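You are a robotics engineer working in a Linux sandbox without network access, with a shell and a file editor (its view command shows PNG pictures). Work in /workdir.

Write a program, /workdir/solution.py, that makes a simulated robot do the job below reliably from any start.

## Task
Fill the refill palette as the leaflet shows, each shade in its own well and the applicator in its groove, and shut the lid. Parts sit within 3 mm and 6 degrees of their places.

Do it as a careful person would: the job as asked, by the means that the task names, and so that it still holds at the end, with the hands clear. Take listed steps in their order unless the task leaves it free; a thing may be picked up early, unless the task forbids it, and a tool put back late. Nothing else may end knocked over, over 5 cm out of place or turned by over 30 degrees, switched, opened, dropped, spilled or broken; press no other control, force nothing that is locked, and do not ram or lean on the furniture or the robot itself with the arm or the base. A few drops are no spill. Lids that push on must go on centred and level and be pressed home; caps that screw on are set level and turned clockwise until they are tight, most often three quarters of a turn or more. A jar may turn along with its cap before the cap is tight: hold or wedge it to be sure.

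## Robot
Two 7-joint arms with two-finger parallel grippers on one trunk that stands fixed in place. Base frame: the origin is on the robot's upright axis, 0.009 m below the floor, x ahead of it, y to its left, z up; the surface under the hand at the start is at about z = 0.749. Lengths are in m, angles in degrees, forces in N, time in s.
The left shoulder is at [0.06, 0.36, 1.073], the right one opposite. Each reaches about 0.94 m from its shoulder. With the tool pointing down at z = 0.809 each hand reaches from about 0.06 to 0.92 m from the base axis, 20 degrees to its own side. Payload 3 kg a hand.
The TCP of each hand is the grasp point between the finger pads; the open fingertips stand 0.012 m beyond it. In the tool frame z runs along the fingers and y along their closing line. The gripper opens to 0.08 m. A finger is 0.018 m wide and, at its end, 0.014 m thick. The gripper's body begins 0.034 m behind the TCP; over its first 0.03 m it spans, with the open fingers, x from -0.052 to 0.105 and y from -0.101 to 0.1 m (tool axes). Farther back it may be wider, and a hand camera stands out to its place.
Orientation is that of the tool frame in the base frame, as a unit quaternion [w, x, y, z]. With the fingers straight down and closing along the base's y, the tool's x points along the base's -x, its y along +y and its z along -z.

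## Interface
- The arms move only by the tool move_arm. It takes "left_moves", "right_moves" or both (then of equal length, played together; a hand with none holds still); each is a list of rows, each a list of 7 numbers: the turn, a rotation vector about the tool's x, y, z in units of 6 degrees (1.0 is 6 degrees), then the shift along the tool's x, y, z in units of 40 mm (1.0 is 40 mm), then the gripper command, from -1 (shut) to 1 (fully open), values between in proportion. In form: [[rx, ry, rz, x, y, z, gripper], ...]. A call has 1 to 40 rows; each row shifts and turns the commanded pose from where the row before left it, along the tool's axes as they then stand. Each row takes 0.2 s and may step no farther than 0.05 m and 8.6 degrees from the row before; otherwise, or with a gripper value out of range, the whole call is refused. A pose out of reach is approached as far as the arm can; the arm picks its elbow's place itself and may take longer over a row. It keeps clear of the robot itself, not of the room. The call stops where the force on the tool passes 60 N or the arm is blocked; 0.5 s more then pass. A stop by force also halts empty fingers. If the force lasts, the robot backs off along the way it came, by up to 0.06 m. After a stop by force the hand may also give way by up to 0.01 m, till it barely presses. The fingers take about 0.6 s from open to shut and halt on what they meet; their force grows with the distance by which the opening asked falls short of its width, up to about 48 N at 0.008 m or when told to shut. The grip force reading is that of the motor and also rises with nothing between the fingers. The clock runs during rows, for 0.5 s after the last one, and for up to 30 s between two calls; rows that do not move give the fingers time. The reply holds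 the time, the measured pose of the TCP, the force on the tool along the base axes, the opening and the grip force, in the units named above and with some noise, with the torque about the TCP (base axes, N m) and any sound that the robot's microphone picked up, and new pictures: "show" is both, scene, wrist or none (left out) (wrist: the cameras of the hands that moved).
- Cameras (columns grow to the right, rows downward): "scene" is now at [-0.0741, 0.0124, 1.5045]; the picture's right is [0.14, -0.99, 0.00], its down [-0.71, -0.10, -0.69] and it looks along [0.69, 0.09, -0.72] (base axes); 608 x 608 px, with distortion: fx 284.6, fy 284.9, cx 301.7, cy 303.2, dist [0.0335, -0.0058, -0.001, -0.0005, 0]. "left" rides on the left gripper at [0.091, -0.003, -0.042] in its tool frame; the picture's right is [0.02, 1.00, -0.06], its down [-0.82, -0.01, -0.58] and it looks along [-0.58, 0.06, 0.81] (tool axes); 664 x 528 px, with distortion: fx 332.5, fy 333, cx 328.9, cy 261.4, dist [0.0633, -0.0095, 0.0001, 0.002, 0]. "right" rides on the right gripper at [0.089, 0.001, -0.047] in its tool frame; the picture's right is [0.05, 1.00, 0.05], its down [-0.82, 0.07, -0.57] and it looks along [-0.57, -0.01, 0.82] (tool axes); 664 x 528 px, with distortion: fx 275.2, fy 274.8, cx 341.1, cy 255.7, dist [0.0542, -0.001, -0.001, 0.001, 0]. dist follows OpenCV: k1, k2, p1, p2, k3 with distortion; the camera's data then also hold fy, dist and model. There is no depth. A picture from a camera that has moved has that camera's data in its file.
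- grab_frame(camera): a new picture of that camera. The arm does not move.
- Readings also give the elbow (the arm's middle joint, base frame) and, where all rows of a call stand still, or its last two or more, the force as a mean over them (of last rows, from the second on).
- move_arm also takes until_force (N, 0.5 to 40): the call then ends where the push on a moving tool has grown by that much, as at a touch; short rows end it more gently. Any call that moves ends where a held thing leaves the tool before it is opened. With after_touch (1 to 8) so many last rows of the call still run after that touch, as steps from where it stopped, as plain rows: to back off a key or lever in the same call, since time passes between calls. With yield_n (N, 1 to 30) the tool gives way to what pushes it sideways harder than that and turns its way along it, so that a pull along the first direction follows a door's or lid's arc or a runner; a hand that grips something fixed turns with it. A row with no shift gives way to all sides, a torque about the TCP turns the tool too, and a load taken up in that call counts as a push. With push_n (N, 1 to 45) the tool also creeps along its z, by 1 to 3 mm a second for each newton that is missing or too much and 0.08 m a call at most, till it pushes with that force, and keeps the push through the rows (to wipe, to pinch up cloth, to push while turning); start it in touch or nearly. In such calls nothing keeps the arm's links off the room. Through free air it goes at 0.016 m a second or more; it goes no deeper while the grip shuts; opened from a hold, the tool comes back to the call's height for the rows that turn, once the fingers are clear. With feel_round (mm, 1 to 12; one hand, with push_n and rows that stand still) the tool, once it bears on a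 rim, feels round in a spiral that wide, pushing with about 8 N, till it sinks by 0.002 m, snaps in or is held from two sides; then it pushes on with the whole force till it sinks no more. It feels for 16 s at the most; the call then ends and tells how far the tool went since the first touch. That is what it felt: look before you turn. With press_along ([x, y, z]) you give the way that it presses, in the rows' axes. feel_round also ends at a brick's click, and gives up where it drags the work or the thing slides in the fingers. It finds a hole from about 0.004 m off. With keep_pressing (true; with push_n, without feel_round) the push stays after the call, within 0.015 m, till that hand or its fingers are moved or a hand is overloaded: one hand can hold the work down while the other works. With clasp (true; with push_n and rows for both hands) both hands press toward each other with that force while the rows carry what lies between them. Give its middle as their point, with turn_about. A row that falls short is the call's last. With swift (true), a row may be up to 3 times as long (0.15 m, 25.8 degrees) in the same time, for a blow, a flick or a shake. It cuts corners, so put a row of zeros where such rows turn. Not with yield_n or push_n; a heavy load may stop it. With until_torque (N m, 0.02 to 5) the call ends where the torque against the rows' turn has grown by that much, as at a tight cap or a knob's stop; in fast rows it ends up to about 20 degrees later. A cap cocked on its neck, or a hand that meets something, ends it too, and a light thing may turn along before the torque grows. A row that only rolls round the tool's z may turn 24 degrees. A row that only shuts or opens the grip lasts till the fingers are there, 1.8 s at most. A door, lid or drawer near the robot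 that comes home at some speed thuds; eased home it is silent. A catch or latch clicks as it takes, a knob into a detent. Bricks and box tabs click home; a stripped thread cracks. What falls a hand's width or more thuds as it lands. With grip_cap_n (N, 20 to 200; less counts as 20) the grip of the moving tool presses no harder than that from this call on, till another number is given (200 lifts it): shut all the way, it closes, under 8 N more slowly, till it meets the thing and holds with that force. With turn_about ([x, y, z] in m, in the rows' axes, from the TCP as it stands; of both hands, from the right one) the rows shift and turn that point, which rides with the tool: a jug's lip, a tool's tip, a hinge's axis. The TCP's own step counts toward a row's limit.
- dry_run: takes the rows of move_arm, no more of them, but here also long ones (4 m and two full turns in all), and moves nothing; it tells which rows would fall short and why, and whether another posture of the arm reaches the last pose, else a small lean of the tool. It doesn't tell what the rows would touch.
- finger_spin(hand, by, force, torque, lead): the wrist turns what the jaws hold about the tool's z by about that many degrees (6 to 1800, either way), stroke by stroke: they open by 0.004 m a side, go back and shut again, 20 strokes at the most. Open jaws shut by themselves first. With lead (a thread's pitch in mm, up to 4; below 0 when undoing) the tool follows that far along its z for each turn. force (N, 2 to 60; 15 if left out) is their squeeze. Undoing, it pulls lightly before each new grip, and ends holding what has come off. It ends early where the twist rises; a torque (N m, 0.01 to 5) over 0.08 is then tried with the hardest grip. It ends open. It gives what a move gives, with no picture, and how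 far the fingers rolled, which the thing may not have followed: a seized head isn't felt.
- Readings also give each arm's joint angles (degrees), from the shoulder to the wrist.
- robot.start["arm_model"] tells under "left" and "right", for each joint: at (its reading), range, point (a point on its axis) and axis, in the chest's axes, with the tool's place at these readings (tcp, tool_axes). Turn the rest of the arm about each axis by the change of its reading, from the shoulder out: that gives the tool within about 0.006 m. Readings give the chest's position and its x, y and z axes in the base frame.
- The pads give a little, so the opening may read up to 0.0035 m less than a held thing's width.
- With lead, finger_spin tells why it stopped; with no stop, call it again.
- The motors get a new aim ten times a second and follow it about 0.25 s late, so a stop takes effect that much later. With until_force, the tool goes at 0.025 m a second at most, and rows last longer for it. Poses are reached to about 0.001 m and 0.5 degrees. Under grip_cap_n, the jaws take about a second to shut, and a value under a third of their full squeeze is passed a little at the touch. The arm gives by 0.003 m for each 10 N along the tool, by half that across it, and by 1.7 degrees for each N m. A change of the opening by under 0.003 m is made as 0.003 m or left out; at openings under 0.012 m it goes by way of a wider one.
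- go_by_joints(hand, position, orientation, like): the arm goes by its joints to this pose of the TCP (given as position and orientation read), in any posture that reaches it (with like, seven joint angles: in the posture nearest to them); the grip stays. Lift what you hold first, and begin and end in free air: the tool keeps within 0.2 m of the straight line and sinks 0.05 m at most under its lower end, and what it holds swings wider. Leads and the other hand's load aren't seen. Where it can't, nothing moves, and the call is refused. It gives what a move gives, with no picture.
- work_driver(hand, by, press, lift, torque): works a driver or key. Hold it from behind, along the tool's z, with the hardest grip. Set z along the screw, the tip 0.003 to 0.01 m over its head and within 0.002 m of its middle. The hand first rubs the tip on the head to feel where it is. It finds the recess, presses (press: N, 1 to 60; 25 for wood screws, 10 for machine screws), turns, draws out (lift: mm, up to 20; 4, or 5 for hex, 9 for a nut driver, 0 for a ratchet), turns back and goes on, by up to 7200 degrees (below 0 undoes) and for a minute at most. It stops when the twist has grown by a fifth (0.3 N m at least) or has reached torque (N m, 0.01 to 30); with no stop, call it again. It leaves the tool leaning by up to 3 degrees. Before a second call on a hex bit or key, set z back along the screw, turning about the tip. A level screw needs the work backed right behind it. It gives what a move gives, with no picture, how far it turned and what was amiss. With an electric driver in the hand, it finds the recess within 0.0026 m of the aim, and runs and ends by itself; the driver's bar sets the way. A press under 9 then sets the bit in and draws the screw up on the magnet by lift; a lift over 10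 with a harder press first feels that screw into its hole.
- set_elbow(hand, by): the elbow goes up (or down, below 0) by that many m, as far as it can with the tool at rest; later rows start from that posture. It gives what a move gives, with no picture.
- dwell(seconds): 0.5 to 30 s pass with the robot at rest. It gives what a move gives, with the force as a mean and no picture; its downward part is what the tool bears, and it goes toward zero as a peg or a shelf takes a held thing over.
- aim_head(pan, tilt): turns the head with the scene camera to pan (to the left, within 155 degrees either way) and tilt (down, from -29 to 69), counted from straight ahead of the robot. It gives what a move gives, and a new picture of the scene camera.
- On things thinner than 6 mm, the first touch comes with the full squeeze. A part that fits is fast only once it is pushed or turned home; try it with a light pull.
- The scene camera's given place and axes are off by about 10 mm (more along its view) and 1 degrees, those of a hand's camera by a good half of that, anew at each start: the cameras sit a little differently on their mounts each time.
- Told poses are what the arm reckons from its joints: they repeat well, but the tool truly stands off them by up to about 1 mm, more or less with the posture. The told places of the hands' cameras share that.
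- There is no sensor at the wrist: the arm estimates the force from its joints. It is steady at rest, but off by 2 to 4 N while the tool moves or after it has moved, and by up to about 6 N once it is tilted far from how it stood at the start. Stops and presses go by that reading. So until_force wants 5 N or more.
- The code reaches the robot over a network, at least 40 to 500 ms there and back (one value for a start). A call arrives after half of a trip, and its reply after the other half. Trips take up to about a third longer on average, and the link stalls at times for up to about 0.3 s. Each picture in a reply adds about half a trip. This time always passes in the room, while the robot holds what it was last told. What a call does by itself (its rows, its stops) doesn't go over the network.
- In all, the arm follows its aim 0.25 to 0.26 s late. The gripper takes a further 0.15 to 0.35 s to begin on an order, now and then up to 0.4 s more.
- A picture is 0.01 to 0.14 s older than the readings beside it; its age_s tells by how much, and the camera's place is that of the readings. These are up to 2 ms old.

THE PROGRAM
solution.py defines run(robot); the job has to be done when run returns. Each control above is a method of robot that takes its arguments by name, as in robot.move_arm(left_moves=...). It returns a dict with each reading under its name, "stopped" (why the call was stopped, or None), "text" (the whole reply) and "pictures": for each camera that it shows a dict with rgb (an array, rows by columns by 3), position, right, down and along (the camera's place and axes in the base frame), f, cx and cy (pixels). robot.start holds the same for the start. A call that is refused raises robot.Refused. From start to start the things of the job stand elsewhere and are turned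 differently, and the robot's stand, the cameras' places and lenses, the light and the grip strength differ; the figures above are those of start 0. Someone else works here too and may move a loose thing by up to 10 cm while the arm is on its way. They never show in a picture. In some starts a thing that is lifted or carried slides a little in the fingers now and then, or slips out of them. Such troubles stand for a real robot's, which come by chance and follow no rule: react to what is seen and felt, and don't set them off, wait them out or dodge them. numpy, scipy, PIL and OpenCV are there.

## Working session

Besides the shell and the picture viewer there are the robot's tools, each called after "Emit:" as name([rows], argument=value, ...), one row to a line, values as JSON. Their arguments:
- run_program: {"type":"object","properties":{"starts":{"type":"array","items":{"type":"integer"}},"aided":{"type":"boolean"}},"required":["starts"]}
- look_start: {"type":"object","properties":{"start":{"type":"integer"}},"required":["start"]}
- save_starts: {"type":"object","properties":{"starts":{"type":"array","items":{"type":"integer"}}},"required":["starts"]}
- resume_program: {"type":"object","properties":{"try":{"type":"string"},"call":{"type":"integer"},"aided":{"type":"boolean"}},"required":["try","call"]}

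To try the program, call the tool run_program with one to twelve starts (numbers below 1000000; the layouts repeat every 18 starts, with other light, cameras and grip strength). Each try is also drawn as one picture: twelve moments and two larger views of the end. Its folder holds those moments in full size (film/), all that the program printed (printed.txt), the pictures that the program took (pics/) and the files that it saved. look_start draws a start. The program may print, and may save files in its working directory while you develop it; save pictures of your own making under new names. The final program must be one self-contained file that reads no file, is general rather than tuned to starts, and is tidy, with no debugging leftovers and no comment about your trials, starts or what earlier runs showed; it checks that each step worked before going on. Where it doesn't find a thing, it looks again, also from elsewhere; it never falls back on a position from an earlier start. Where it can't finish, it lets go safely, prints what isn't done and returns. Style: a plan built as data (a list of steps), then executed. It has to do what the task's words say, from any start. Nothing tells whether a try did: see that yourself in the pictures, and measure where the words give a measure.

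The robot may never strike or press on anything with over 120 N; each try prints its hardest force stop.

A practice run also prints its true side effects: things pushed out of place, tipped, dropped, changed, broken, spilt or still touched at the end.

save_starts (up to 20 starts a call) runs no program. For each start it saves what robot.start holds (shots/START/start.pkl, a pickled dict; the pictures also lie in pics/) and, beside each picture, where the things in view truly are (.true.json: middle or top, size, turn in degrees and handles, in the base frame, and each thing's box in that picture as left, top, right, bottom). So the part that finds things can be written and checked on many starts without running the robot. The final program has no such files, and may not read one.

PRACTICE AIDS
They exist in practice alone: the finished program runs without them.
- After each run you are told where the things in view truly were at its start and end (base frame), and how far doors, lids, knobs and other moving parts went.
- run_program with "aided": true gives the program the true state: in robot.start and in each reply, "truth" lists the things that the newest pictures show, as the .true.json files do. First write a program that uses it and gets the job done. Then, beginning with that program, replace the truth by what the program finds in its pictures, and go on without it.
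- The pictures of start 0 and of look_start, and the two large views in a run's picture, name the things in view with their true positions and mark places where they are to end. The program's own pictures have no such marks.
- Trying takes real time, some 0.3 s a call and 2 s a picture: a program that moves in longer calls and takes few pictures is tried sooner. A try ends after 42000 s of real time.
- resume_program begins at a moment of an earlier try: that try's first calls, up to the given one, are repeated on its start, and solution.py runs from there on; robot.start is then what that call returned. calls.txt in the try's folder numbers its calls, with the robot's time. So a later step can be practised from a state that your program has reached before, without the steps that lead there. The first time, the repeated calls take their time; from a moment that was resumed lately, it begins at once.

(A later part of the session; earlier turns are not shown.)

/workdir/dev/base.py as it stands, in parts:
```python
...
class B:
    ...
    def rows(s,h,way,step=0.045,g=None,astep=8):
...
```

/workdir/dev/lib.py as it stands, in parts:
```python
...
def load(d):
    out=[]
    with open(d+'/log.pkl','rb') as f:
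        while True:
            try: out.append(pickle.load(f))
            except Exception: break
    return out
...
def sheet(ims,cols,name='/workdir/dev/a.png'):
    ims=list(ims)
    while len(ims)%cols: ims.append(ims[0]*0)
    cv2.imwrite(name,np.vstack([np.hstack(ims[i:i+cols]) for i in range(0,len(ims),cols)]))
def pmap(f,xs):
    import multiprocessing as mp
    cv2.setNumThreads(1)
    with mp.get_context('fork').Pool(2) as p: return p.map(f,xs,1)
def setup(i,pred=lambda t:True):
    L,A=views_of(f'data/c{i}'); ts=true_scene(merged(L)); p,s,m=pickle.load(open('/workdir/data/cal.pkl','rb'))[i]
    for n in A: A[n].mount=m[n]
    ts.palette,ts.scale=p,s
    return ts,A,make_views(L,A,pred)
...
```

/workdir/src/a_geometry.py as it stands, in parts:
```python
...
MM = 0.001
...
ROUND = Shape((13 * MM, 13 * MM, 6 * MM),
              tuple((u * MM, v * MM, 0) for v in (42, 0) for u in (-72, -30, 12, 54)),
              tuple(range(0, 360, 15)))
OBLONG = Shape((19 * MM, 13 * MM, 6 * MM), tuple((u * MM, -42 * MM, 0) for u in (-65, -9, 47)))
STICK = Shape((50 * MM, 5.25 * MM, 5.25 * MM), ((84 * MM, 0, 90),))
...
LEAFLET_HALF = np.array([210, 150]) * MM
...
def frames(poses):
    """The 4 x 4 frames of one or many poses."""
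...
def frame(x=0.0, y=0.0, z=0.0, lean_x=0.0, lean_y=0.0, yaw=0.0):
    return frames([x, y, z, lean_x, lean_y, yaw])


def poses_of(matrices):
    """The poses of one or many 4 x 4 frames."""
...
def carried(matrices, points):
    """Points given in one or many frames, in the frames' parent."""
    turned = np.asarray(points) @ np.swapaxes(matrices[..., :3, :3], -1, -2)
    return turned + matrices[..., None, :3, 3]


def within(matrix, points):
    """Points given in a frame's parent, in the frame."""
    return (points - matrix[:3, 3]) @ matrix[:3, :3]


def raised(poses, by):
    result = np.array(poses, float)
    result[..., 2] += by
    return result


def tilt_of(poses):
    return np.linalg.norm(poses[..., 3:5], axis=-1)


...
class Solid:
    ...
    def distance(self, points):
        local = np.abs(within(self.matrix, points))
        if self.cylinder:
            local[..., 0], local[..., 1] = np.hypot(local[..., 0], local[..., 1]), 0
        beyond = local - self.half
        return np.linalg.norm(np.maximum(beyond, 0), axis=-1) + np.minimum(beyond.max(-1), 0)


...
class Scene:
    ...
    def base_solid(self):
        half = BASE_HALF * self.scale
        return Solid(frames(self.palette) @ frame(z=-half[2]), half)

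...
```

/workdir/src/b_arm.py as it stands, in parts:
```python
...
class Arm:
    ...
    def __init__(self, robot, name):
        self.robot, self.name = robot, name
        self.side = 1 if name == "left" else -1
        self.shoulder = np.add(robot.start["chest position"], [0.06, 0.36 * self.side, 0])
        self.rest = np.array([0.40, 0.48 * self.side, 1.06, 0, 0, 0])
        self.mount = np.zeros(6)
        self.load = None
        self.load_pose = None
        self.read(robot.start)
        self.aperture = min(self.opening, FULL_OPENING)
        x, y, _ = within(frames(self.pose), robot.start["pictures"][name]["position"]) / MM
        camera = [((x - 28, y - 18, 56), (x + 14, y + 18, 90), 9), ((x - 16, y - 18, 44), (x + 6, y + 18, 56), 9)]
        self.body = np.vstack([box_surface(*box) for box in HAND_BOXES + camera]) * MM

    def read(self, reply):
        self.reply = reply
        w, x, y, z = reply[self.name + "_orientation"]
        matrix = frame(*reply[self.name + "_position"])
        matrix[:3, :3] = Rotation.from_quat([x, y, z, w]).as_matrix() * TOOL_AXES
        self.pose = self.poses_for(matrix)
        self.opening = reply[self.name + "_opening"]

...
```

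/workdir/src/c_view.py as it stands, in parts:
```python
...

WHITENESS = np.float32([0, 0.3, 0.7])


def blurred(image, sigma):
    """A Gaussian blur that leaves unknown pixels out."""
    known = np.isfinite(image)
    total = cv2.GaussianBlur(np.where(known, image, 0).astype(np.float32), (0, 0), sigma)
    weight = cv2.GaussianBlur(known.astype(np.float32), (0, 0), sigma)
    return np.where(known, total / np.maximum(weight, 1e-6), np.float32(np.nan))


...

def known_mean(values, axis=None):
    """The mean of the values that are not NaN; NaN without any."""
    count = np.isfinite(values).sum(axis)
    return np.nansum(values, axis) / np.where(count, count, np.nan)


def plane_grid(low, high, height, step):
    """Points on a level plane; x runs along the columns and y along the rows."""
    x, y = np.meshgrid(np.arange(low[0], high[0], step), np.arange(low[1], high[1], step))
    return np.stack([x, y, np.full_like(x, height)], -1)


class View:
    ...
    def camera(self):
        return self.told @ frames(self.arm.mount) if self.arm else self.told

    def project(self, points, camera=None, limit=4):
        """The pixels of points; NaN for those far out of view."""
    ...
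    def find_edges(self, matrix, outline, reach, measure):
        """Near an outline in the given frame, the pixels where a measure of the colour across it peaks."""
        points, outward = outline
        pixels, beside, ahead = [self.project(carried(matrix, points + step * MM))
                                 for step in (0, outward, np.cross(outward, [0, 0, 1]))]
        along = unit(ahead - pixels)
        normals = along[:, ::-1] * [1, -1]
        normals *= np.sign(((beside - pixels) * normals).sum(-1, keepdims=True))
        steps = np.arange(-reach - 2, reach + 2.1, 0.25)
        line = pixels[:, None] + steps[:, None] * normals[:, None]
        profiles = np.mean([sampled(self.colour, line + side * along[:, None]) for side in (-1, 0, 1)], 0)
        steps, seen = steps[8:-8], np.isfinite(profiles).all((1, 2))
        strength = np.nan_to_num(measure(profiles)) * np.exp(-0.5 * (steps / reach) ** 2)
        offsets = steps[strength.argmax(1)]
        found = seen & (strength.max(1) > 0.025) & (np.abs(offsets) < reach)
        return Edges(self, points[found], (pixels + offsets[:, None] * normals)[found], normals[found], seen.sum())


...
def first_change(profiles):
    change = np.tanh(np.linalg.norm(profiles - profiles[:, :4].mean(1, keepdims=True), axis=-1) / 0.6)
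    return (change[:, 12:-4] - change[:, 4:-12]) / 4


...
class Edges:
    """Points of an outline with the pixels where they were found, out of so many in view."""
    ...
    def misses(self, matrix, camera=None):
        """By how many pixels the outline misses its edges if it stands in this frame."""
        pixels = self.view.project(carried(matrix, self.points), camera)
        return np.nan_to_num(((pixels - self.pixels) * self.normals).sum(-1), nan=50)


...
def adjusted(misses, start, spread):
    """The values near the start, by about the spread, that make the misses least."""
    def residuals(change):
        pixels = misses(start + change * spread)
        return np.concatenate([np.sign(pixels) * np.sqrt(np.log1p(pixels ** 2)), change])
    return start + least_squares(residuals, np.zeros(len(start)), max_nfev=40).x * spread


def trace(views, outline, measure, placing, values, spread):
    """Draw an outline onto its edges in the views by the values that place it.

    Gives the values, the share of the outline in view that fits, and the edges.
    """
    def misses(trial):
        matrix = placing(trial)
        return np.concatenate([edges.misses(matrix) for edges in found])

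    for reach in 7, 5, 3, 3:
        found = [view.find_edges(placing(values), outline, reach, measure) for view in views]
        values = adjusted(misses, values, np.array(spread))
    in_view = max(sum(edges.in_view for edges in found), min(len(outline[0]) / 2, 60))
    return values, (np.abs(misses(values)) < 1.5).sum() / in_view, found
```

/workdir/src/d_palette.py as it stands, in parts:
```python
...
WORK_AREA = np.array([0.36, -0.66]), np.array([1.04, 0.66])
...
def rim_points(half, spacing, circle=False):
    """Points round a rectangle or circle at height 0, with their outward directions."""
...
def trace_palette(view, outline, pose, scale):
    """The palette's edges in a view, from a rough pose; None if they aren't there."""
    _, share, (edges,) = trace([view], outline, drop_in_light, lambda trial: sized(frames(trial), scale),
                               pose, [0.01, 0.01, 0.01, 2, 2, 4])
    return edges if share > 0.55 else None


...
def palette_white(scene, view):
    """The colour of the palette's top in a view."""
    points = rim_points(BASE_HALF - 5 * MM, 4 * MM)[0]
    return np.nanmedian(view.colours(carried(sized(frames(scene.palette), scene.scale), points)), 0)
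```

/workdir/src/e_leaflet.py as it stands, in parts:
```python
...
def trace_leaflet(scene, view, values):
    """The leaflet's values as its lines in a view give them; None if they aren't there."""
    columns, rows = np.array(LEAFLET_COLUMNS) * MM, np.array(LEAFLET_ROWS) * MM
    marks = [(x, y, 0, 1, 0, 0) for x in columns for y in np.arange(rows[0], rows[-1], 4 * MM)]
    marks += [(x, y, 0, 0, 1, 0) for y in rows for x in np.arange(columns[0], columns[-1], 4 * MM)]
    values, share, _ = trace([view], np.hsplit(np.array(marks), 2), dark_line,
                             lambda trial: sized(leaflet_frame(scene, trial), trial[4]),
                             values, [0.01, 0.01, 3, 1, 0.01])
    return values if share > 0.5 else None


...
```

View /workdir/dev/a.png

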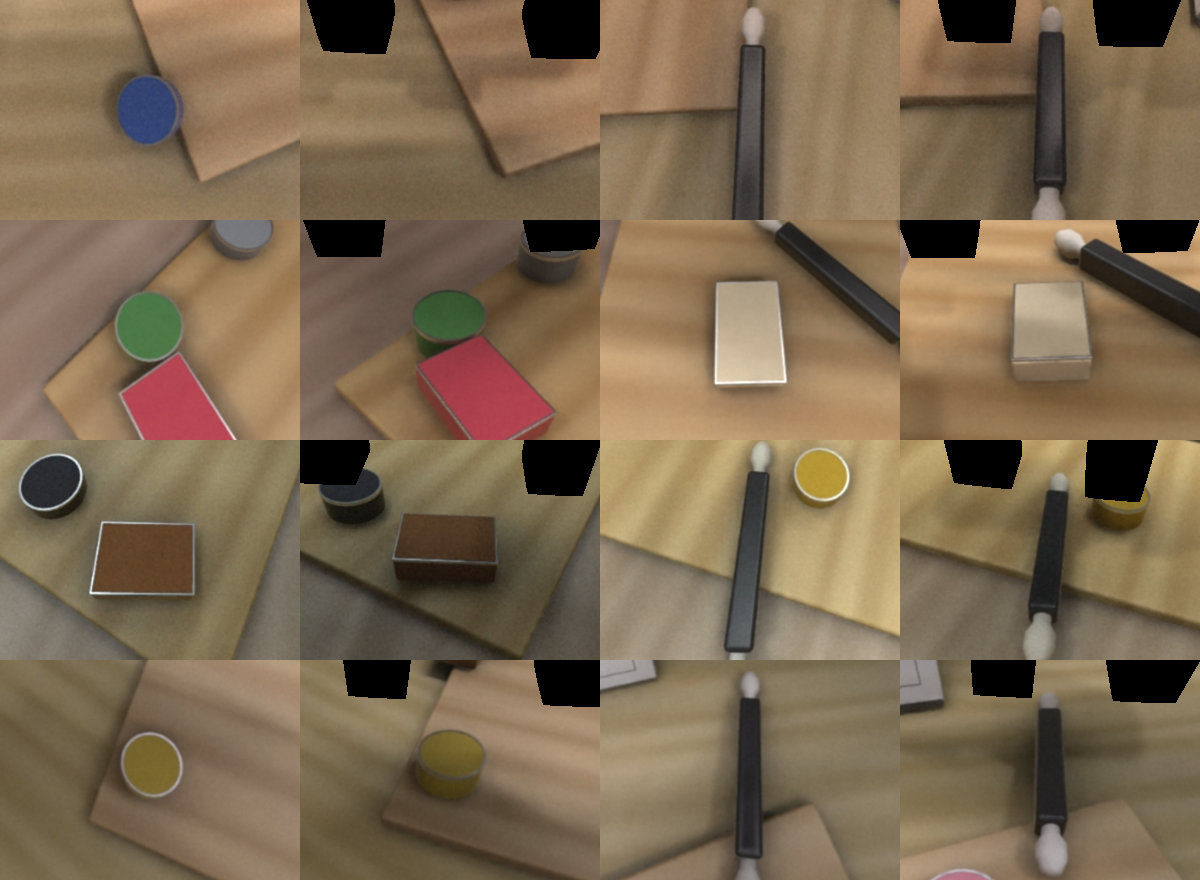

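```bash
cd /workdir && python - <<'E'
s=open('src/c_view.py').read()
s=s.replace('''        points, outward = outline
        pixels, beside''','''        points, outward = outline
        pixel_size = np.linalg.norm(matrix[:3, 3] - self.camera[:3, 3]) / self.focal[0]
        reach = np.ceil(np.clip(reach / pixel_size, 2, 12))
        pixels, beside''')
s=s.replace('''        return Edges(self, points[found], (pixels + offsets[:, None] * normals)[found], normals[found], seen.sum())''','''        pixels += offsets[:, None] * normals
        return Edges(self, points[found], pixels[found], normals[found] * min(1, 2 * pixel_size / MM), seen.sum())''')
s=s.replace('''"""By how many pixels the outline misses its edges if it stands in this frame."""''','''"""By how much the outline in this frame misses its edges: in pixels, or close up in half mm."""''')
i=s.index('def trace(')
s=s[:i]+'''def trace(outlines, measure, reach, placing, values, spread):
    """Draw outlines, given by view, onto their edges by the values that place them.

    Gives the values, the share of the outlines in view that fits, and the edges.
    """
    def misses(trial):
        matrix = placing(trial)
        return np.concatenate([edges.misses(matrix) for edges in found])

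    for narrowing in 1, 0.7, 0.45, 0.45:
        found = [view.find_edges(placing(values), outline, reach * narrowing, measure)
                 for view, outline in outlines.items()]
        values = adjusted(misses, values, np.array(spread))
    in_view = max(sum(edges.in_view for edges in found), *[len(points) / 3 for points, _ in outlines.values()])
    return values, (np.abs(misses(values)) < 1.5).sum() / in_view, found
'''
open('src/c_view.py','w').write(s)
s=open('src/d_palette.py').read()
s=s.replace("trace([view], outline, drop_in_light, lambda","trace({view: outline}, drop_in_light, 6 * MM, lambda")
open('src/d_palette.py','w').write(s)
s=open('src/e_leaflet.py').read()
s=s.replace("trace([view], np.hsplit(np.array(marks), 2), dark_line,","trace({view: np.hsplit(np.array(marks), 2)}, dark_line, 9 * MM,")
open('src/e_leaflet.py','w').write(s)
s=open('src/b_arm.py').read()
s=s.replace("        self.mount = np.zeros(6)\n","        self.mount = np.zeros(6)\n        self.white = None\n")
open('src/b_arm.py','w').write(s)
E
cat > src/f_parts.py <<'E'
# ---------------------------------------------------------------- finding the parts

HANDLE_HALF_LENGTH = 34 * MM
BOARD = 6 * MM
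COLOUR_AXES = np.array([[0.2, 0.2, 0.2], [1, -1, 0], [0.5, 0.5, -1]]).T


def real_colour(drawn):
    """A part's colour against the palette, from its paler colour against the leaflet's paper."""
    return 1.6 * drawn + 0.33


def colour_gap(first, second):
    return np.linalg.norm((first - second) @ COLOUR_AXES, axis=-1)


def face_outline(scene, shape):
    """The outline of a pan's top, or of that of the applicator's handle, in the part's frame."""
    half = np.minimum(shape.half, HANDLE_HALF_LENGTH) * scene.scale
    points, outward = rim_points(half - 0.4 * MM, 2 * MM, shape is ROUND)
    return points + [0, 0, half[2]], outward


def outline_in(view, scene, shape, matrix):
    """What shows of a part as an edge: a pan's rim, or the contour of the black handle."""
    points, outward = face_outline(scene, shape)
    if shape is STICK:
        facing = ((within(matrix, view.camera[:3, 3]) - points) * outward).sum(1) > 0
        points[facing & (outward[:, 0] == 0), 2] *= -1
    return points, outward


@dataclass
class Sighting:
    """Something of a part's shape, with its colour and the share of its outline that fits."""
    shape: Shape
    pose: np.ndarray
    colour: np.ndarray
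    share: float

    def doubt(self, part):
        """Below 1 where this can be the part."""
        if self.shape is not part.shape or np.isnan(self.colour).any():
            return 9
        return np.hypot(colour_gap(self.colour, part.colour) / 0.5, (1 - self.share) / 0.5)


def sight_part(scene, views, shape, pose, reach=3.5 * MM):
    """Fit a shape to the views that are nearest to a rough pose."""
    face = face_outline(scene, shape)[0]
    spots = np.vstack([face * [0.3, 0.3, 1], face * [0.6, 0.6, 1]])
    views = [view for view in views if np.isfinite(view.colours(carried(frames(pose), face))).mean() > 0.4]
    views = sorted(views, key=lambda view: np.linalg.norm(view.camera[:3, 3] - pose[:3]))[:4]
    if not views:
        return Sighting(shape, pose, np.full(3, np.nan), 0)
    spread = [4 * MM, 4 * MM, 1.5 * MM, 4, 4, 0 if shape is ROUND else 6]
    outlines = {view: outline_in(view, scene, shape, frames(pose)) for view in views}
    pose, share, _ = trace(outlines, first_change, reach, frames, pose, spread)
    colours = np.vstack([view.colours(carried(frames(pose), spots)) - view.arm.white for view in views])
    return Sighting(shape, pose, np.ma.median(np.ma.masked_invalid(colours), 0).filled(np.nan), share)


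def edge_field(scene, views, grid):
    """The direction of colour edges on a level grid, as a doubled angle, where the views agree on it."""
    total, weights = np.zeros((*grid.shape[:2], 2), np.float32), np.full(grid.shape[:2], 1e-3, np.float32)
    for view in views:
        dy, dx = np.gradient(blurred(view.colours(grid), 0.6), axis=(0, 1))
        xx, yy, xy = (dx * dx).sum(-1), (dy * dy).sum(-1), (dx * dy).sum(-1)
        away = view.camera[:3, 3] - grid
        weight = np.isfinite(xx + yy) * np.minimum(away[..., 2] / np.linalg.norm(away, axis=-1) ** 3, 15)
        total += np.nan_to_num(np.stack([xx - yy, 2 * xy], -1) * (weight / (xx + yy + 0.003))[..., None])
        weights += weight
    return cv2.GaussianBlur(total / weights[..., None], (0, 0), 0.7)


def search_parts(scene, views, area):
    """Sightings of whatever has the outline of a part in an area."""
    step, reach = 1.5 * MM, 27
    grids = [plane_grid(area[0] - reach * step, area[1] + reach * step, scene.palette[2] + layers * BOARD, step)
             for layers in (0, 1, 2)]
    fields = [edge_field(scene, views, grid) for grid in grids]
    grids = np.array(grids)[:, reach:-reach, reach:-reach]
    in_front = within(scene.leaflet, grids[0])
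    in_front = (in_front[..., 2] > 0) | (np.abs(in_front[..., 0]) > LEAFLET_HALF[0] * scene.leaflet_scale)
    sightings = []
    for shape, yaw_step in (ROUND, 180), (OBLONG, 10), (STICK, 4):
        points, outward = face_outline(scene, shape)
        best, layer, yaws = np.zeros((3, *in_front.shape))
        for yaw in range(0, 180, yaw_step):
            cells = np.rint(carried(frame(yaw=yaw), points)[:, :2] / step).astype(int) + reach
            doubled = 2 * (np.arctan2(outward[:, 1], outward[:, 0]) + np.radians(yaw))
            template = np.zeros((2 * reach + 1, 2 * reach + 1, 2), np.float32)
            np.add.at(template, (cells[:, 1], cells[:, 0]), np.column_stack([np.cos(doubled), np.sin(doubled)]))
            for index, field in enumerate(fields):
                scores = cv2.matchTemplate(field, template, cv2.TM_CCORR) * in_front / len(points)
                better = scores > best
                best[better], layer[better], yaws[better] = scores[better], index, yaw
        peaks = np.argwhere((best == cv2.dilate(best, np.ones((13, 13)))) & (best > 0.2))
        for row, column in sorted(peaks, key=lambda peak: -best[tuple(peak)])[:30]:
            top = grids[int(layer[row, column]), row, column]
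            sightings.append(sight_part(scene, views, shape, raised([*top, 0, 0, yaws[row, column]], -points[0, 2])))
            sightings[-1].score = best[row, column]
    return sightings
E
cat >> dev/lib.py <<'E'
def setup2(i):
    ts,A,V=setup(i); R=pickle.load(open('/workdir/data/col.pkl','rb'))[i]
    for p,d in zip(ts.parts,R[0]): p.colour=real_colour(d)
    for a in A.values(): a.white=np.median([palette_white(ts,v) for v in V if v.tag=='calib' and v.arm is a],0)
    return ts,A,V
E
cat > dev/t9.py <<'E'
exec(open('/workdir/dev/lib.py').read())
def one(i):
    ts,A,V=setup2(i); t0=_time.time()
    W=[v for v in V if v.tag in('survey','overview')]
    S=search_parts(ts,W,WORK_AREA); rows=[]
    for p in ts.parts:
        near=[s for s in S if s.shape is p.shape and np.linalg.norm(s.pose[:2]-p.pose[:2])<.007]; far=[s for s in S if s.shape is p.shape and np.linalg.norm(s.pose[:2]-p.pose[:2])>=.007 and not any(np.linalg.norm(s.pose[:2]-q.pose[:2])<.007 and q.shape is s.shape for q in ts.parts)]
        s=min(near,key=lambda s:s.doubt(p),default=None); f=min(far,key=lambda s:s.doubt(p))
        rows.append((i,p.name,p.colour@COLOUR_AXES,s and (s.score,s.share,s.doubt(p),*((s.pose-p.pose)[:3]*1e3),tilt_of(s.pose)-p.tilt),(f.score,f.share,f.doubt(p),ts.base_solid().distance(f.pose[:3]),np.linalg.norm(f.pose[:2]-p.pose[:2]))))
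    if i==0: print('time',_time.time()-t0,len(S))
    return rows
R=sum(pmap(one,range(18)),[]); pickle.dump(R,open('data/r9.pkl','wb')); np.set_printoptions(precision=2)
for k in 'eye','b','h','app':
    X=np.array([r[3] for r in R if r[3] and r[1].startswith(k)]); print(k,len(X),'min',X.min(0),'\n  med',np.median(X,0),'\n  max',X.max(0))
for r in R:
    if not r[3] or (r[4][2]<r[3][2]+.25 and r[4][3]>.003): print(r[0],r[1],r[2],r[3] and np.array(r[3][:3]),np.array(r[4]))
E
OMP_NUM_THREADS=1 python dev/t9.py
```

```text
time 15.078561782836914 90
eye 144 min [  0.33   0.68   0.14  -4.22  -3.62  -8.69 -16.38] 
  med [ 0.82  0.9   0.35 -0.59  0.07 -0.76 11.72] 
  max [ 0.92  1.    0.94  4.08  3.27  4.88 25.61]
b 36 min [ 0.6   0.73  0.18 -3.53 -1.79 -7.09  1.02] 
  med [ 0.69  0.9   0.36 -0.47  0.3  -1.14  7.99] 
  max [ 0.77  0.99  1.03  4.16  2.71  1.8  21.98]
h 18 min [ 0.63  0.84  0.23 -0.93 -3.5  -3.24  1.06] 
  med [ 0.75  0.98  0.29 -0.01 -0.17  0.15  2.53] 
  max [0.83 1.   0.52 1.38 1.62 1.36 4.81]
app 18 min [ 0.71  0.65  0.12 -5.9  -2.31 -4.45  3.54] 
  med [ 0.77  0.88  0.34  0.72  0.02 -2.66 13.71] 
  max [ 0.8   0.98  0.7   2.66  1.94  5.83 31.84]
1 bronz0 [-0.32  0.26  0.22] [0.69 0.91 0.75] [0.44 0.74 0.71 0.15 0.5 ]
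1 appli0 [-0.73  0.04  0.03] [0.74 0.73 0.56] [0.65 0.97 0.48 0.68 0.51]
2 highl2 [0.05 0.08 0.22] [0.78 0.98 0.26] [0.5  1.   0.51 0.01 0.27]
4 appli0 [-0.75  0.02  0.01] [0.79 0.89 0.6 ] [0.71 0.97 0.48 0.59 0.53]
6 appli0 [-0.71  0.04  0.01] [0.76 0.88 0.34] [0.6  0.89 0.56 0.66 0.46]
8 appli0 [-0.74  0.03 -0.01] [0.76 0.82 0.37] [0.66 0.78 0.49 0.15 0.02]
10 highl0 [-0.01  0.12  0.26] [0.75 0.97 0.4 ] [0.44 0.89 0.34 0.19 0.15]
10 appli0 [-0.75  0.02  0.01] [0.76 0.95 0.12] [0.66 0.91 0.19 0.18 0.01]
11 bronz0 [-0.36  0.27  0.25] [0.77 0.73 0.89] [0.36 0.67 0.75 0.17 0.14]
12 appli0 [-0.64  0.03  0.03] [0.77 0.94 0.39] [0.68 0.83 0.5  0.01 0.29]
13 blush1 [-0.17  0.54  0.18] [0.68 0.86 1.03] [0.36 0.71 0.69 0.2  0.13]
13 bronz2 [-0.3   0.3   0.25] [0.67 0.93 0.9 ] [0.28 0.8  0.6  0.17 0.08]
14 eyesh4 [-0.23  0.23  0.49] [0.82 0.83 0.65] [0.29 0.75 0.75 0.21 0.22]
14 bronz0 [-0.36  0.26  0.27] [0.64 0.95 0.48] [0.31 0.77 0.56 0.18 0.07]
15 highl0 [0.01 0.11 0.27] [0.72 0.89 0.41] [0.35 0.79 0.58 0.19 0.12]
15 appli0 [-0.75  0.05 -0.  ] [0.74 0.82 0.38] [0.61 0.84 0.63 0.01 0.42]
16 eyesh3 [-0.74 -0.01 -0.03] [0.87 0.68 0.68] [0.3  0.71 0.59 0.54 0.88]
16 appli0 [-0.75  0.03  0.  ] [0.73 0.74 0.69] [0.5  0.9  0.83 0.19 0.42]
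17 appli0 [-0.69 -0.    0.02] [0.75 0.65 0.7 ] [0.68 0.95 0.47 0.62 0.43]
```

```bash
cd /workdir && cat > dev/t10.py <<'E'
exec(open('/workdir/dev/lib.py').read())
def mk(mode,ch):
    def outline_in(view, scene, shape, matrix):
        points, outward = face_outline(scene, shape)
        eye = within(matrix, view.camera[:3, 3]) - points
        side = (eye * outward).sum(1) / (eye * eye).sum(1) * view.focal[0] * 2 * points[:, 2]
        foot = points * [1, 1, -1] + [0, 0, ch*MM]
        if shape is STICK: side[outward[:,0]!=0]=-1
        top = (side <= 0) | ((side > 8) & (shape is not STICK) & (mode=='both'))
        if mode=='top' and shape is not STICK: return points,outward
        return np.vstack([points[top], foot[side > 0]]), np.vstack([outward[top], outward[side > 0]])
    return outline_in
def ms(ax,sat):
    def first_change(profiles):
        change = np.tanh(np.linalg.norm((profiles - profiles[:, :4].mean(1, keepdims=True))@ax, axis=-1) / sat)
        return (change[:, 12:-4] - change[:, 4:-12]) / 4
    return first_change
VAR=[(m,ch,a,s) for m,ch in(('top',0),('sil',1),('both',0),('both',1.5)) for a,s in((0,.6),(1,.4),(1,.8))]
def one(i):
    global outline_in,first_change
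    ts,A,V=setup2(i); rows=[]; rng=np.random.default_rng(i)
    for p in ts.parts:
        W=[v for v in V if v.tag[6:]==p.name]
        if len(W)<2 or (i,p.name) in((2,'eyesh2'),(8,'eyesh0'),(17,'bronz2')) or p.tilt>2: continue
        p0=p.pose+rng.normal(size=6)*[.001,.001,.001,0,0,3]; r=[]
        for m,ch,a,s in VAR:
            outline_in=mk(m,ch); first_change=ms(COLOUR_AXES if a else np.eye(3),s)
            s=sight_part(ts,W,p.shape,p0); d=within(frame(*p.pose[:3],yaw=W[1].hand[5]),s.pose[:3])*1e3
            r.append((*d,tilt_of(s.pose),s.share,0 if p.shape is ROUND else s.pose[5]-p.pose[5]))
        rows.append((p.name[0],r))
    return rows
R=sum(pmap(one,range(18)),[]); np.set_printoptions(precision=1)
for k in 'e','bh','a':
    X=np.array([r[1] for r in R if r[0] in k])
    for j,v in enumerate(VAR):
        x=X[:,j]
        if k=='a' and v[0] in('top','sil'): continue
        print(k,v,x[:,:4].mean(0),x[:,:3].std(0),np.abs(x[:,[0,1,2,3,5]]).max(0),'%.2f %.2f'%(np.median(x[:,4]),x[:,4].min()))
E
OMP_NUM_THREADS=1 python dev/t10.py
```

```text
e ('top', 0, 0, 0.6) [ 0.7  0.1 -0.2  4.2] [0.8 0.6 0.9] [ 2.2  2.   2.6 13.9  0. ] 0.74 0.54
e ('top', 0, 1, 0.4) [ 0.6  0.1 -0.3  5. ] [0.7 0.6 0.9] [ 3.1  1.6  3.  17.7  0. ] 0.74 0.54
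e ('top', 0, 1, 0.8) [ 0.6  0.1 -0.1  4. ] [0.7 0.6 0.8] [ 2.5  2.   2.5 11.1  0. ] 0.80 0.58
e ('sil', 1, 0, 0.6) [ 1.   0.1 -1.2 11.5] [0.9 0.6 1.1] [ 3.3  1.8  3.4 23.1  0. ] 0.83 0.63
e ('sil', 1, 1, 0.4) [ 1.1  0.1 -1.3 11. ] [1.1 0.6 1.4] [ 4.1  1.9  4.2 26.4  0. ] 0.80 0.56
e ('sil', 1, 1, 0.8) [ 1.   0.1 -1.2 10.8] [0.9 0.6 1.2] [ 2.7  1.8  3.5 28.1  0. ] 0.86 0.57
e ('both', 0, 0, 0.6) [ 1.8  0.1 -1.1  3.2] [1.4 0.7 1.5] [ 4.9  2.5  4.  19.6  0. ] 0.80 0.51
e ('both', 0, 1, 0.4) [ 2.   0.1 -1.3  3.6] [1.5 0.7 1.6] [ 5.5  1.6  5.  15.3  0. ] 0.78 0.44
e ('both', 0, 1, 0.8) [ 1.9  0.1 -1.2  2.8] [1.4 0.6 1.4] [ 4.8  2.4  4.4 19.3  0. ] 0.80 0.52
e ('both', 1.5, 0, 0.6) [ 0.5  0.1 -0.2  4.4] [1.3 0.6 1.3] [ 4.   2.5  3.9 21.3  0. ] 0.75 0.59
e ('both', 1.5, 1, 0.4) [ 0.6  0.1 -0.4  4.8] [1.4 0.6 1.5] [ 4.3  2.5  4.6 23.2  0. ] 0.76 0.52
e ('both', 1.5, 1, 0.8) [ 0.6  0.1 -0.3  3.9] [1.2 0.6 1.3] [ 4.   2.4  3.8 20.3  0. ] 0.78 0.60
bh ('top', 0, 0, 0.6) [ 0.7  0.2 -0.6  4.9] [1.  0.8 1.1] [ 3.5  2.3  2.7 18.4  2.3] 0.78 0.60
bh ('top', 0, 1, 0.4) [ 0.7  0.  -0.4  4.1] [1.1 0.7 1.3] [ 5.9  1.9  5.9 17.7  2.6] 0.74 0.59
bh ('top', 0, 1, 0.8) [ 0.7  0.1 -0.5  5.3] [1.  0.8 1.2] [ 3.6  2.1  2.8 17.1  2. ] 0.80 0.61
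bh ('sil', 1, 0, 0.6) [ 1.2  0.2 -1.4  6.1] [1.2 0.7 1.4] [ 3.5  1.5  3.8 17.2  2.1] 0.81 0.65
bh ('sil', 1, 1, 0.4) [ 1.3  0.2 -1.4  7.1] [1.4 0.8 1.6] [ 3.7  2.1  4.3 19.   2.3] 0.80 0.63
bh ('sil', 1, 1, 0.8) [ 1.3  0.1 -1.3  6.3] [1.2 0.7 1.5] [ 3.6  2.   3.4 17.8  3.2] 0.82 0.60
bh ('both', 0, 0, 0.6) [ 1.6  0.3 -1.1  3.1] [1.5 0.7 1.4] [ 4.3  2.2  3.7 17.1  2.2] 0.80 0.62
bh ('both', 0, 1, 0.4) [ 1.7  0.2 -1.2  3.5] [1.6 0.7 1.6] [ 4.3  1.3  4.  17.   5.2] 0.77 0.59
bh ('both', 0, 1, 0.8) [ 1.6  0.2 -1.   3.1] [1.4 0.7 1.4] [ 4.4  1.9  4.  18.4  3.2] 0.78 0.61
bh ('both', 1.5, 0, 0.6) [ 1.1  0.2 -1.1  4.7] [1.4 0.8 1.4] [ 3.5  2.1  3.7 16.1  3.8] 0.78 0.66
bh ('both', 1.5, 1, 0.4) [ 0.9  0.1 -0.9  5.9] [1.4 0.8 1.7] [ 3.6  2.3  4.2 19.3  3.3] 0.75 0.60
bh ('both', 1.5, 1, 0.8) [ 1.1  0.1 -0.9  4.9] [1.3 0.7 1.4] [ 3.5  2.   3.8 15.2  4.3] 0.76 0.61
a ('both', 0, 0, 0.6) [-0.1  0.1 -0.4 14.3] [1.  1.3 1.8] [ 2.1  2.5  3.2 35.5  1.4] 0.79 0.69
a ('both', 0, 1, 0.4) [ 0.2 -0.2 -0.7 17.7] [1.  1.4 2.1] [ 2.   2.6  4.8 36.7  1.1] 0.86 0.69
a ('both', 0, 1, 0.8) [-0.  -0.1 -0.2 13.5] [1.1 1.2 1.8] [ 2.1  2.5  3.2 35.4  1. ] 0.84 0.66
a ('both', 1.5, 0, 0.6) [-0.1  0.  -0.4 14.6] [1.  1.3 1.8] [ 2.1  2.5  3.2 35.5  1.3] 0.79 0.69
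a ('both', 1.5, 1, 0.4) [ 0.3 -0.3 -0.9 18.1] [1.1 1.4 2.3] [ 2.   2.6  5.8 36.7  1.1] 0.87 0.69
a ('both', 1.5, 1, 0.8) [ 0.1 -0.1 -0.4 13.9] [1.2 1.2 1.9] [ 2.1  2.5  3.2 35.4  1. ] 0.84 0.66
```

```bash
cd /workdir && python - <<'E'
exec(open('/workdir/dev/lib.py').read())
out=[]
for i,names in (7,('eyesh4','highl0')),(10,('bronz2','appli0')),(16,('eyesh5','eyesh6')):
    ts,A,V=setup2(i)
    for p in ts.parts:
      if p.name in names:
        W=[v for v in V if v.tag[6:]==p.name]
        pose,sh,E=trace({v:outline_in(v,ts,p.shape,frames(p.pose)) for v in W},first_change,.0035,frames,p.pose,[.004,.004,.0015,0,0,3])
        for v,e in zip(W,E):
            x,y=np.clip(v.project(p.pose[:3]),[64,56],[600,472]).astype(int)
            im=cv2.resize((v.rgb[y-56:y+56,x-64:x+64,::-1]*1.3).clip(0,255).astype(np.uint8),None,fx=2.5,fy=2.5,interpolation=cv2.INTER_CUBIC)
            for P,col in (v.project(carried(frames(pose),e.points)),(255,255,0)),(e.pixels,(0,0,255)):
                for q in P: cv2.circle(im,tuple(((q-[x-64,y-56]+.5)*2.5).astype(int)),1,col,-1)
            out.append(im[::-1,::-1])
sheet(out,4)
E
```

```text
(no output)
```

View /workdir/dev/a.png

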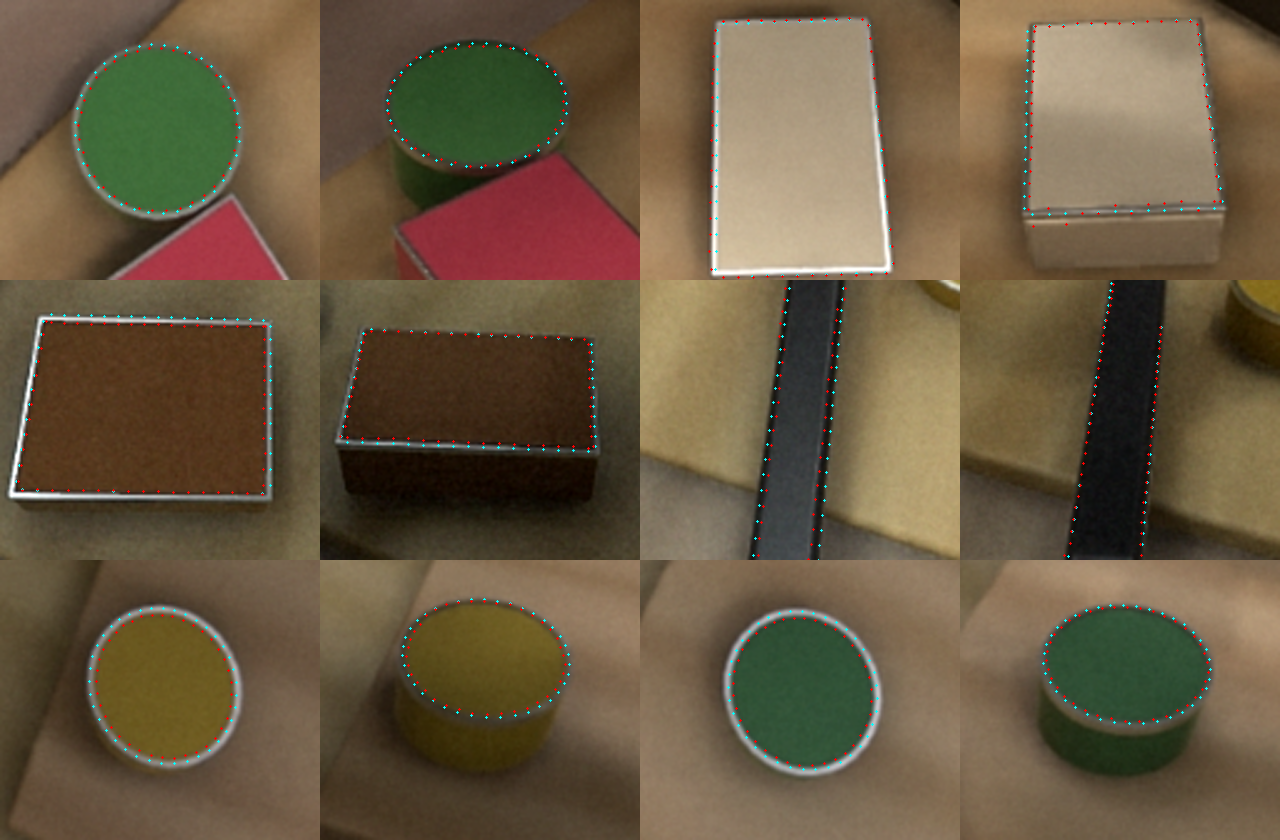

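```bash
cd /workdir && python - <<'E'
s=open('src/c_view.py').read()
s=s.replace("WHITENESS = np.float32([0, 0.3, 0.7])\n","WHITENESS = np.float32([0, 0.3, 0.7])\nCOLOUR_AXES = np.array([[0.2, 0.2, 0.2], [1, -1, 0], [0.5, 0.5, -1]]).T\n")
s=s.replace("def blurred(",'''def colour_gap(first, second):
    """How far colours are apart; hue counts for more than brightness."""
    return np.linalg.norm((first - second) @ COLOUR_AXES, axis=-1)


def blurred(''')
s=s.replace("np.tanh(np.linalg.norm(profiles - profiles[:, :4].mean(1, keepdims=True), axis=-1) / 0.6)","np.tanh(colour_gap(profiles, profiles[:, :4].mean(1, keepdims=True)) / 0.8)").replace("(change[:, 12:-4] - change[:, 4:-12]) / 4","(change[:, 12:-4] - change[:, 4:-12]) / 2")
i=s.index('def known_mean'); j=s.index('def plane_grid')
s=s[:i]+'''def known_median(values, axis=0):
    """The median of the values that are not NaN; NaN without any."""
    return np.ma.filled(np.ma.median(np.ma.masked_invalid(values), axis), np.nan)


'''+s[j:]
open('src/c_view.py','w').write(s)
for f in 'src/d_palette.py','src/e_leaflet.py':
    s=open(f).read().replace('np.nanmedian(','known_median('); open(f,'w').write(s)
s=open('src/f_parts.py').read()
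s=s.replace("COLOUR_AXES = np.array([[0.2, 0.2, 0.2], [1, -1, 0], [0.5, 0.5, -1]]).T\n","RIM = 1.0 * MM\n")
i=s.index('def colour_gap'); j=s.index('def edge_field')
s=s[:i]+'''def face_outline(scene, shape):
    """The outline of a pan's shade, or of the top of the applicator's handle, in the part's frame."""
    half = np.minimum(shape.half, HANDLE_HALF_LENGTH) * scene.scale
    points, outward = rim_points(half - RIM, 2 * MM, shape is ROUND)
    return points + [0, 0, half[2] - 0.3 * MM], outward


def outline_in(view, scene, shape, matrix):
    """What shows of a part as an edge: a pan's rim, or the contour of the black handle."""
    points, outward = face_outline(scene, shape)
    if shape is STICK:
        facing = ((within(matrix, view.camera[:3, 3]) - points) * outward).sum(1) > 0
        points[facing & (outward[:, 0] == 0), 2] *= -1
    return points, outward


def face_colours(scene, views, shape, matrix):
    """The colour on top of a would-be part, and by how much it stands out from nearly all around it."""
    points, outward = face_outline(scene, shape)
    inside = carried(matrix, np.vstack([points * [0.3, 0.3, 1], points * [0.6, 0.6, 1]]))
    colour = known_median(np.vstack([view.colours(inside) - view.arm.white for view in views]))
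    around = carried(matrix, points + outward * 6 * MM)
    gaps = np.array([colour_gap(view.colours(around), known_median(view.colours(inside))) for view in views])
    gaps = np.fmax.reduce(gaps)
    return colour, np.percentile(np.append(gaps[np.isfinite(gaps)], 0), 30)


def fit_part(scene, views, shape, matrix, spread):
    """A part's frame, drawn onto its edges by moves along and about its own axes, and the share that fits."""
    spread = np.multiply(spread, [1, 1, 1, shape is not STICK, 1, shape is not ROUND])
    outlines = {view: outline_in(view, scene, shape, matrix) for view in views}
    change, share, _ = trace(outlines, first_change, 3.5 * MM, lambda trial: matrix @ frames(trial), np.zeros(6), spread)
    return matrix @ frames(change), share


def measure_part(scene, views, shape, pose):
    """A lying part's exact pose from close views, and the share of its outline that fits."""
    free, share = fit_part(scene, views, shape, frames(pose), [4 * MM, 4 * MM, 3 * MM, 8, 8, 6])
    pose = poses_of(free)
    bottom = pose[2] - shape.half[2] * scene.scale - scene.table
    level = frame(*raised(pose[:3], max(round(bottom / BOARD), 0) * BOARD - bottom), yaw=pose[5])
    level, level_share = fit_part(scene, views, shape, level, [4 * MM, 4 * MM, 0.1 * MM, 0, 0, 6])
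    return (poses_of(level), level_share, pose, share)


@dataclass
class Sighting:
    """Something with the outline of a part: how well that matches, its colour, and how it stands out."""
    shape: Shape
    pose: np.ndarray
    match: float
    colour: np.ndarray
    contrast: float

    def doubt(self, part):
        """Below 1 where this can be the part."""
        if self.shape is not part.shape or np.isnan(self.colour).any():
            return 9
        return np.linalg.norm([colour_gap(self.colour, part.colour) / 0.55, max(0.75 - self.match, 0) / 0.55,
                               max(0.15 - self.contrast, 0) / 0.1])


'''+s[j:]
s=s.replace('''            sightings.append(sight_part(scene, views, shape, raised([*top, 0, 0, yaws[row, column]], -points[0, 2])))
            sightings[-1].score = best[row, column]
''','''            pose = raised([*top, 0, 0, yaws[row, column]], -ROUND.half[2] * scene.scale)
            nearest = sorted([view for view in views if np.isfinite(view.colours(top[None])).all()] or views,
                             key=lambda view: np.linalg.norm(view.camera[:3, 3] - top))[:4]
            sightings.append(Sighting(shape, pose, best[row, column], *face_colours(scene, nearest, shape, frames(pose))))
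''')
open('src/f_parts.py','w').write(s)
E
cat > dev/t10.py <<'E'
exec(open('/workdir/dev/lib.py').read())
VAR=[(.8,34),(1.1,35),(1.4,36)]
def one(i):
    global RIM,HANDLE_HALF_LENGTH
    ts,A,V=setup2(i); rows=[]; rng=np.random.default_rng(i)
    for p in ts.parts:
        W=[v for v in V if v.tag[6:]==p.name]
        if len(W)<2 or (i,p.name) in((2,'eyesh2'),(8,'eyesh0'),(17,'bronz2')): continue
        p0=p.pose+rng.normal(size=6)*[.001,.001,.001,0,0,3]; r=[]
        for a,b in VAR:
            RIM=a*MM; HANDLE_HALF_LENGTH=b*MM
            l,ls,f,fs=measure_part(ts,W,p.shape,p0); d=within(frame(*p.pose[:3],yaw=W[1].hand[5]),l[:3])*1e3
            r.append((*d,(f[2]-p.pose[2])*1e3,tilt_of(f),ls*100,(fs-ls)*100))
        rows.append((p.name[0] if p.tilt<2 else 't',r))
        if p.tilt>=2: print(i,p.name,p.tilt,np.round(r[1],1))
    return rows
R=sum(pmap(one,range(18)),[]); np.set_printoptions(precision=1)
for k in 'e','bh','a':
    X=np.array([r[1] for r in R if r[0] in k])
    for j,v in enumerate(VAR): x=X[:,j]; print(k,v,x.mean(0),x.min(0),x.max(0))
E
OMP_NUM_THREADS=1 python dev/t10.py; sed -i 's/s.score,s.share/s.match,s.contrast/; s/f.score,f.share/f.match,f.contrast/; s/,tilt_of(s.pose)-p.tilt//' dev/t9.py;  OMP_NUM_THREADS=1 python dev/t9.py
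```

```text
5 eyesh2 19 [-1.3 -0.5  3.6  2.9 23.5 61.8  2.6]
2 appli0 7 [ 1.5 -0.5 -4.1 -2.7  7.  93.8 -1.4]
4 eyesh0 18 [ 0.   2.3  3.3  1.1 17.8 61.1 38.9]
10 eyesh0 19 [-0.4 -0.1 -3.3 -0.4 18.6 82.9 17.1]
16 appli0 6 [-2.7  0.4  2.9  1.5  3.9 82.9  2.1]
e (0.8, 34) [ 0.6  0.1  0.4  0.6  2.5 91.5  4.3] [-1.  -1.5 -0.8 -1.   0.1 58.3 -9.7] [  1.9   1.9   1.5   2.9   7.6 100.   31.4]
e (1.1, 35) [ 0.4  0.1  0.6  0.9  1.7 95.1  2.2] [-1.7 -1.3 -0.6 -0.7  0.1 44.3 -4.3] [  1.6   2.2   1.6   3.    7.2 100.   27.2]
e (1.4, 36) [ 0.3  0.1  0.7  1.1  2.8 91.6  4.4] [-2.2 -1.5 -0.4 -0.4  0.1 38.2 -6.9] [  1.5   2.1   1.8   3.4  10.1 100.   35.7]
bh (0.8, 34) [ 0.5  0.2  0.5  0.4  2.7 86.7  1.3] [ -1.5  -1.3  -0.8  -1.7   0.3  59.2 -12.5] [  2.2   1.4   1.9   2.6  11.9 100.   14.3]
bh (1.1, 35) [ 0.3  0.1  0.7  1.   1.4 87.7  2.4] [ -1.4  -1.6  -0.5  -0.7   0.1  48.2 -11.7] [  2.2   1.3   2.    3.1  11.1 100.   20.5]
bh (1.4, 36) [-0.2  0.2  1.   1.4  1.9 84.   3.5] [-7.7 -2.2 -0.5 -0.4  0.1 43.5 -2.8] [  1.7   1.5   7.    4.9   6.7 100.   26.9]
a (0.8, 34) [-0.3  0.1 -0.5 -0.   2.3 80.6  3. ] [-2.4 -0.9 -6.2 -3.7  0.3 64.9 -2.6] [ 1.9  0.8  1.6  3.1  6.4 96.5 11.9]
a (1.1, 35) [-2.1  0.   2.2  2.9  6.  79.8  4.7] [-11.5  -1.   -5.   -5.5   1.2  50.7  -3.3] [ 2.1  1.   7.6  9.  17.  95.4 13.2]
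a (1.4, 36) [-3.3 -0.   6.4  6.5  7.2 77.   5.1] [-10.8  -0.9  -0.5   1.    0.8  48.1  -1.4] [ 3.6  0.5 17.9 18.5 18.9 91.3 16. ]
time 7.01619291305542 90
eye 144 min [ 0.33  0.33  0.06 -3.   -2.5  -5.99] 
  med [ 0.84  0.66  0.21  0.   -0.    0.6 ] 
  max [0.94 1.63 0.81 4.5  2.   7.31]
b 36 min [ 0.58  0.31  0.09 -2.5  -2.   -6.27] 
  med [ 0.7   0.61  0.31 -0.25  0.25  0.59] 
  max [0.78 0.92 0.9  2.   2.5  1.36]
h 18 min [ 0.57  0.3   0.19 -1.5  -3.   -0.68] 
  med [ 0.72  0.41  0.27 -0.5  -0.    0.62] 
  max [0.82 0.51 0.47 1.   1.   1.36]
app 18 min [ 0.67  0.46  0.06 -3.   -1.5  -5.68] 
  med [ 0.77  0.6   0.14  1.   -0.   -4.52] 
  max [0.82 0.71 0.57 2.   0.5  1.24]
1 bronz0 [-0.32  0.26  0.22] [0.69 0.55 0.67] [0.43 0.19 0.73 0.15 0.5 ]
2 appli0 [-0.73  0.    0.02] [0.67 0.58 0.26] [0.58 0.57 0.35 0.18 0.02]
3 highl0 [-0.03  0.27  0.13] [0.76 0.43 0.47] [0.43 0.38 0.68 0.22 0.17]
4 appli0 [-0.75  0.02  0.01] [0.8  0.65 0.57] [0.76 0.26 0.41 0.58 0.52]
6 appli0 [-0.71  0.04  0.01] [0.75 0.52 0.18] [0.76 0.24 0.43 0.   0.38]
8 appli0 [-0.74  0.03 -0.01] [0.72 0.6  0.18] [0.64 0.57 0.24 0.15 0.02]
10 highl0 [-0.01  0.12  0.26] [0.71 0.4  0.36] [0.47 0.16 0.57 0.19 0.15]
10 appli0 [-0.75  0.02  0.01] [0.72 0.69 0.07] [0.62 0.7  0.25 0.18 0.01]
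11 bronz0 [-0.36  0.27  0.25] [0.77 0.37 0.64] [0.37 0.13 0.8  0.17 0.15]
12 appli0 [-0.64  0.03  0.03] [0.78 0.61 0.28] [0.72 0.29 0.31 0.   0.27]
13 blush1 [-0.17  0.54  0.18] [0.7  0.71 0.9 ] [0.36 0.35 0.79 0.2  0.13]
13 bronz2 [-0.3   0.3   0.25] [0.67 0.36 0.83] [0.36 0.35 0.8  0.2  0.1 ]
13 appli0 [-0.65  0.04  0.03] [0.82 0.49 0.28] [0.67 0.26 0.34 0.   0.17]
15 appli0 [-0.75  0.05 -0.  ] [0.71 0.6  0.15] [0.6  0.61 0.29 0.19 0.02]
16 appli0 [-0.75  0.03  0.  ] [0.68 0.71 0.42] [0.72 0.29 0.53 0.   0.36]
```

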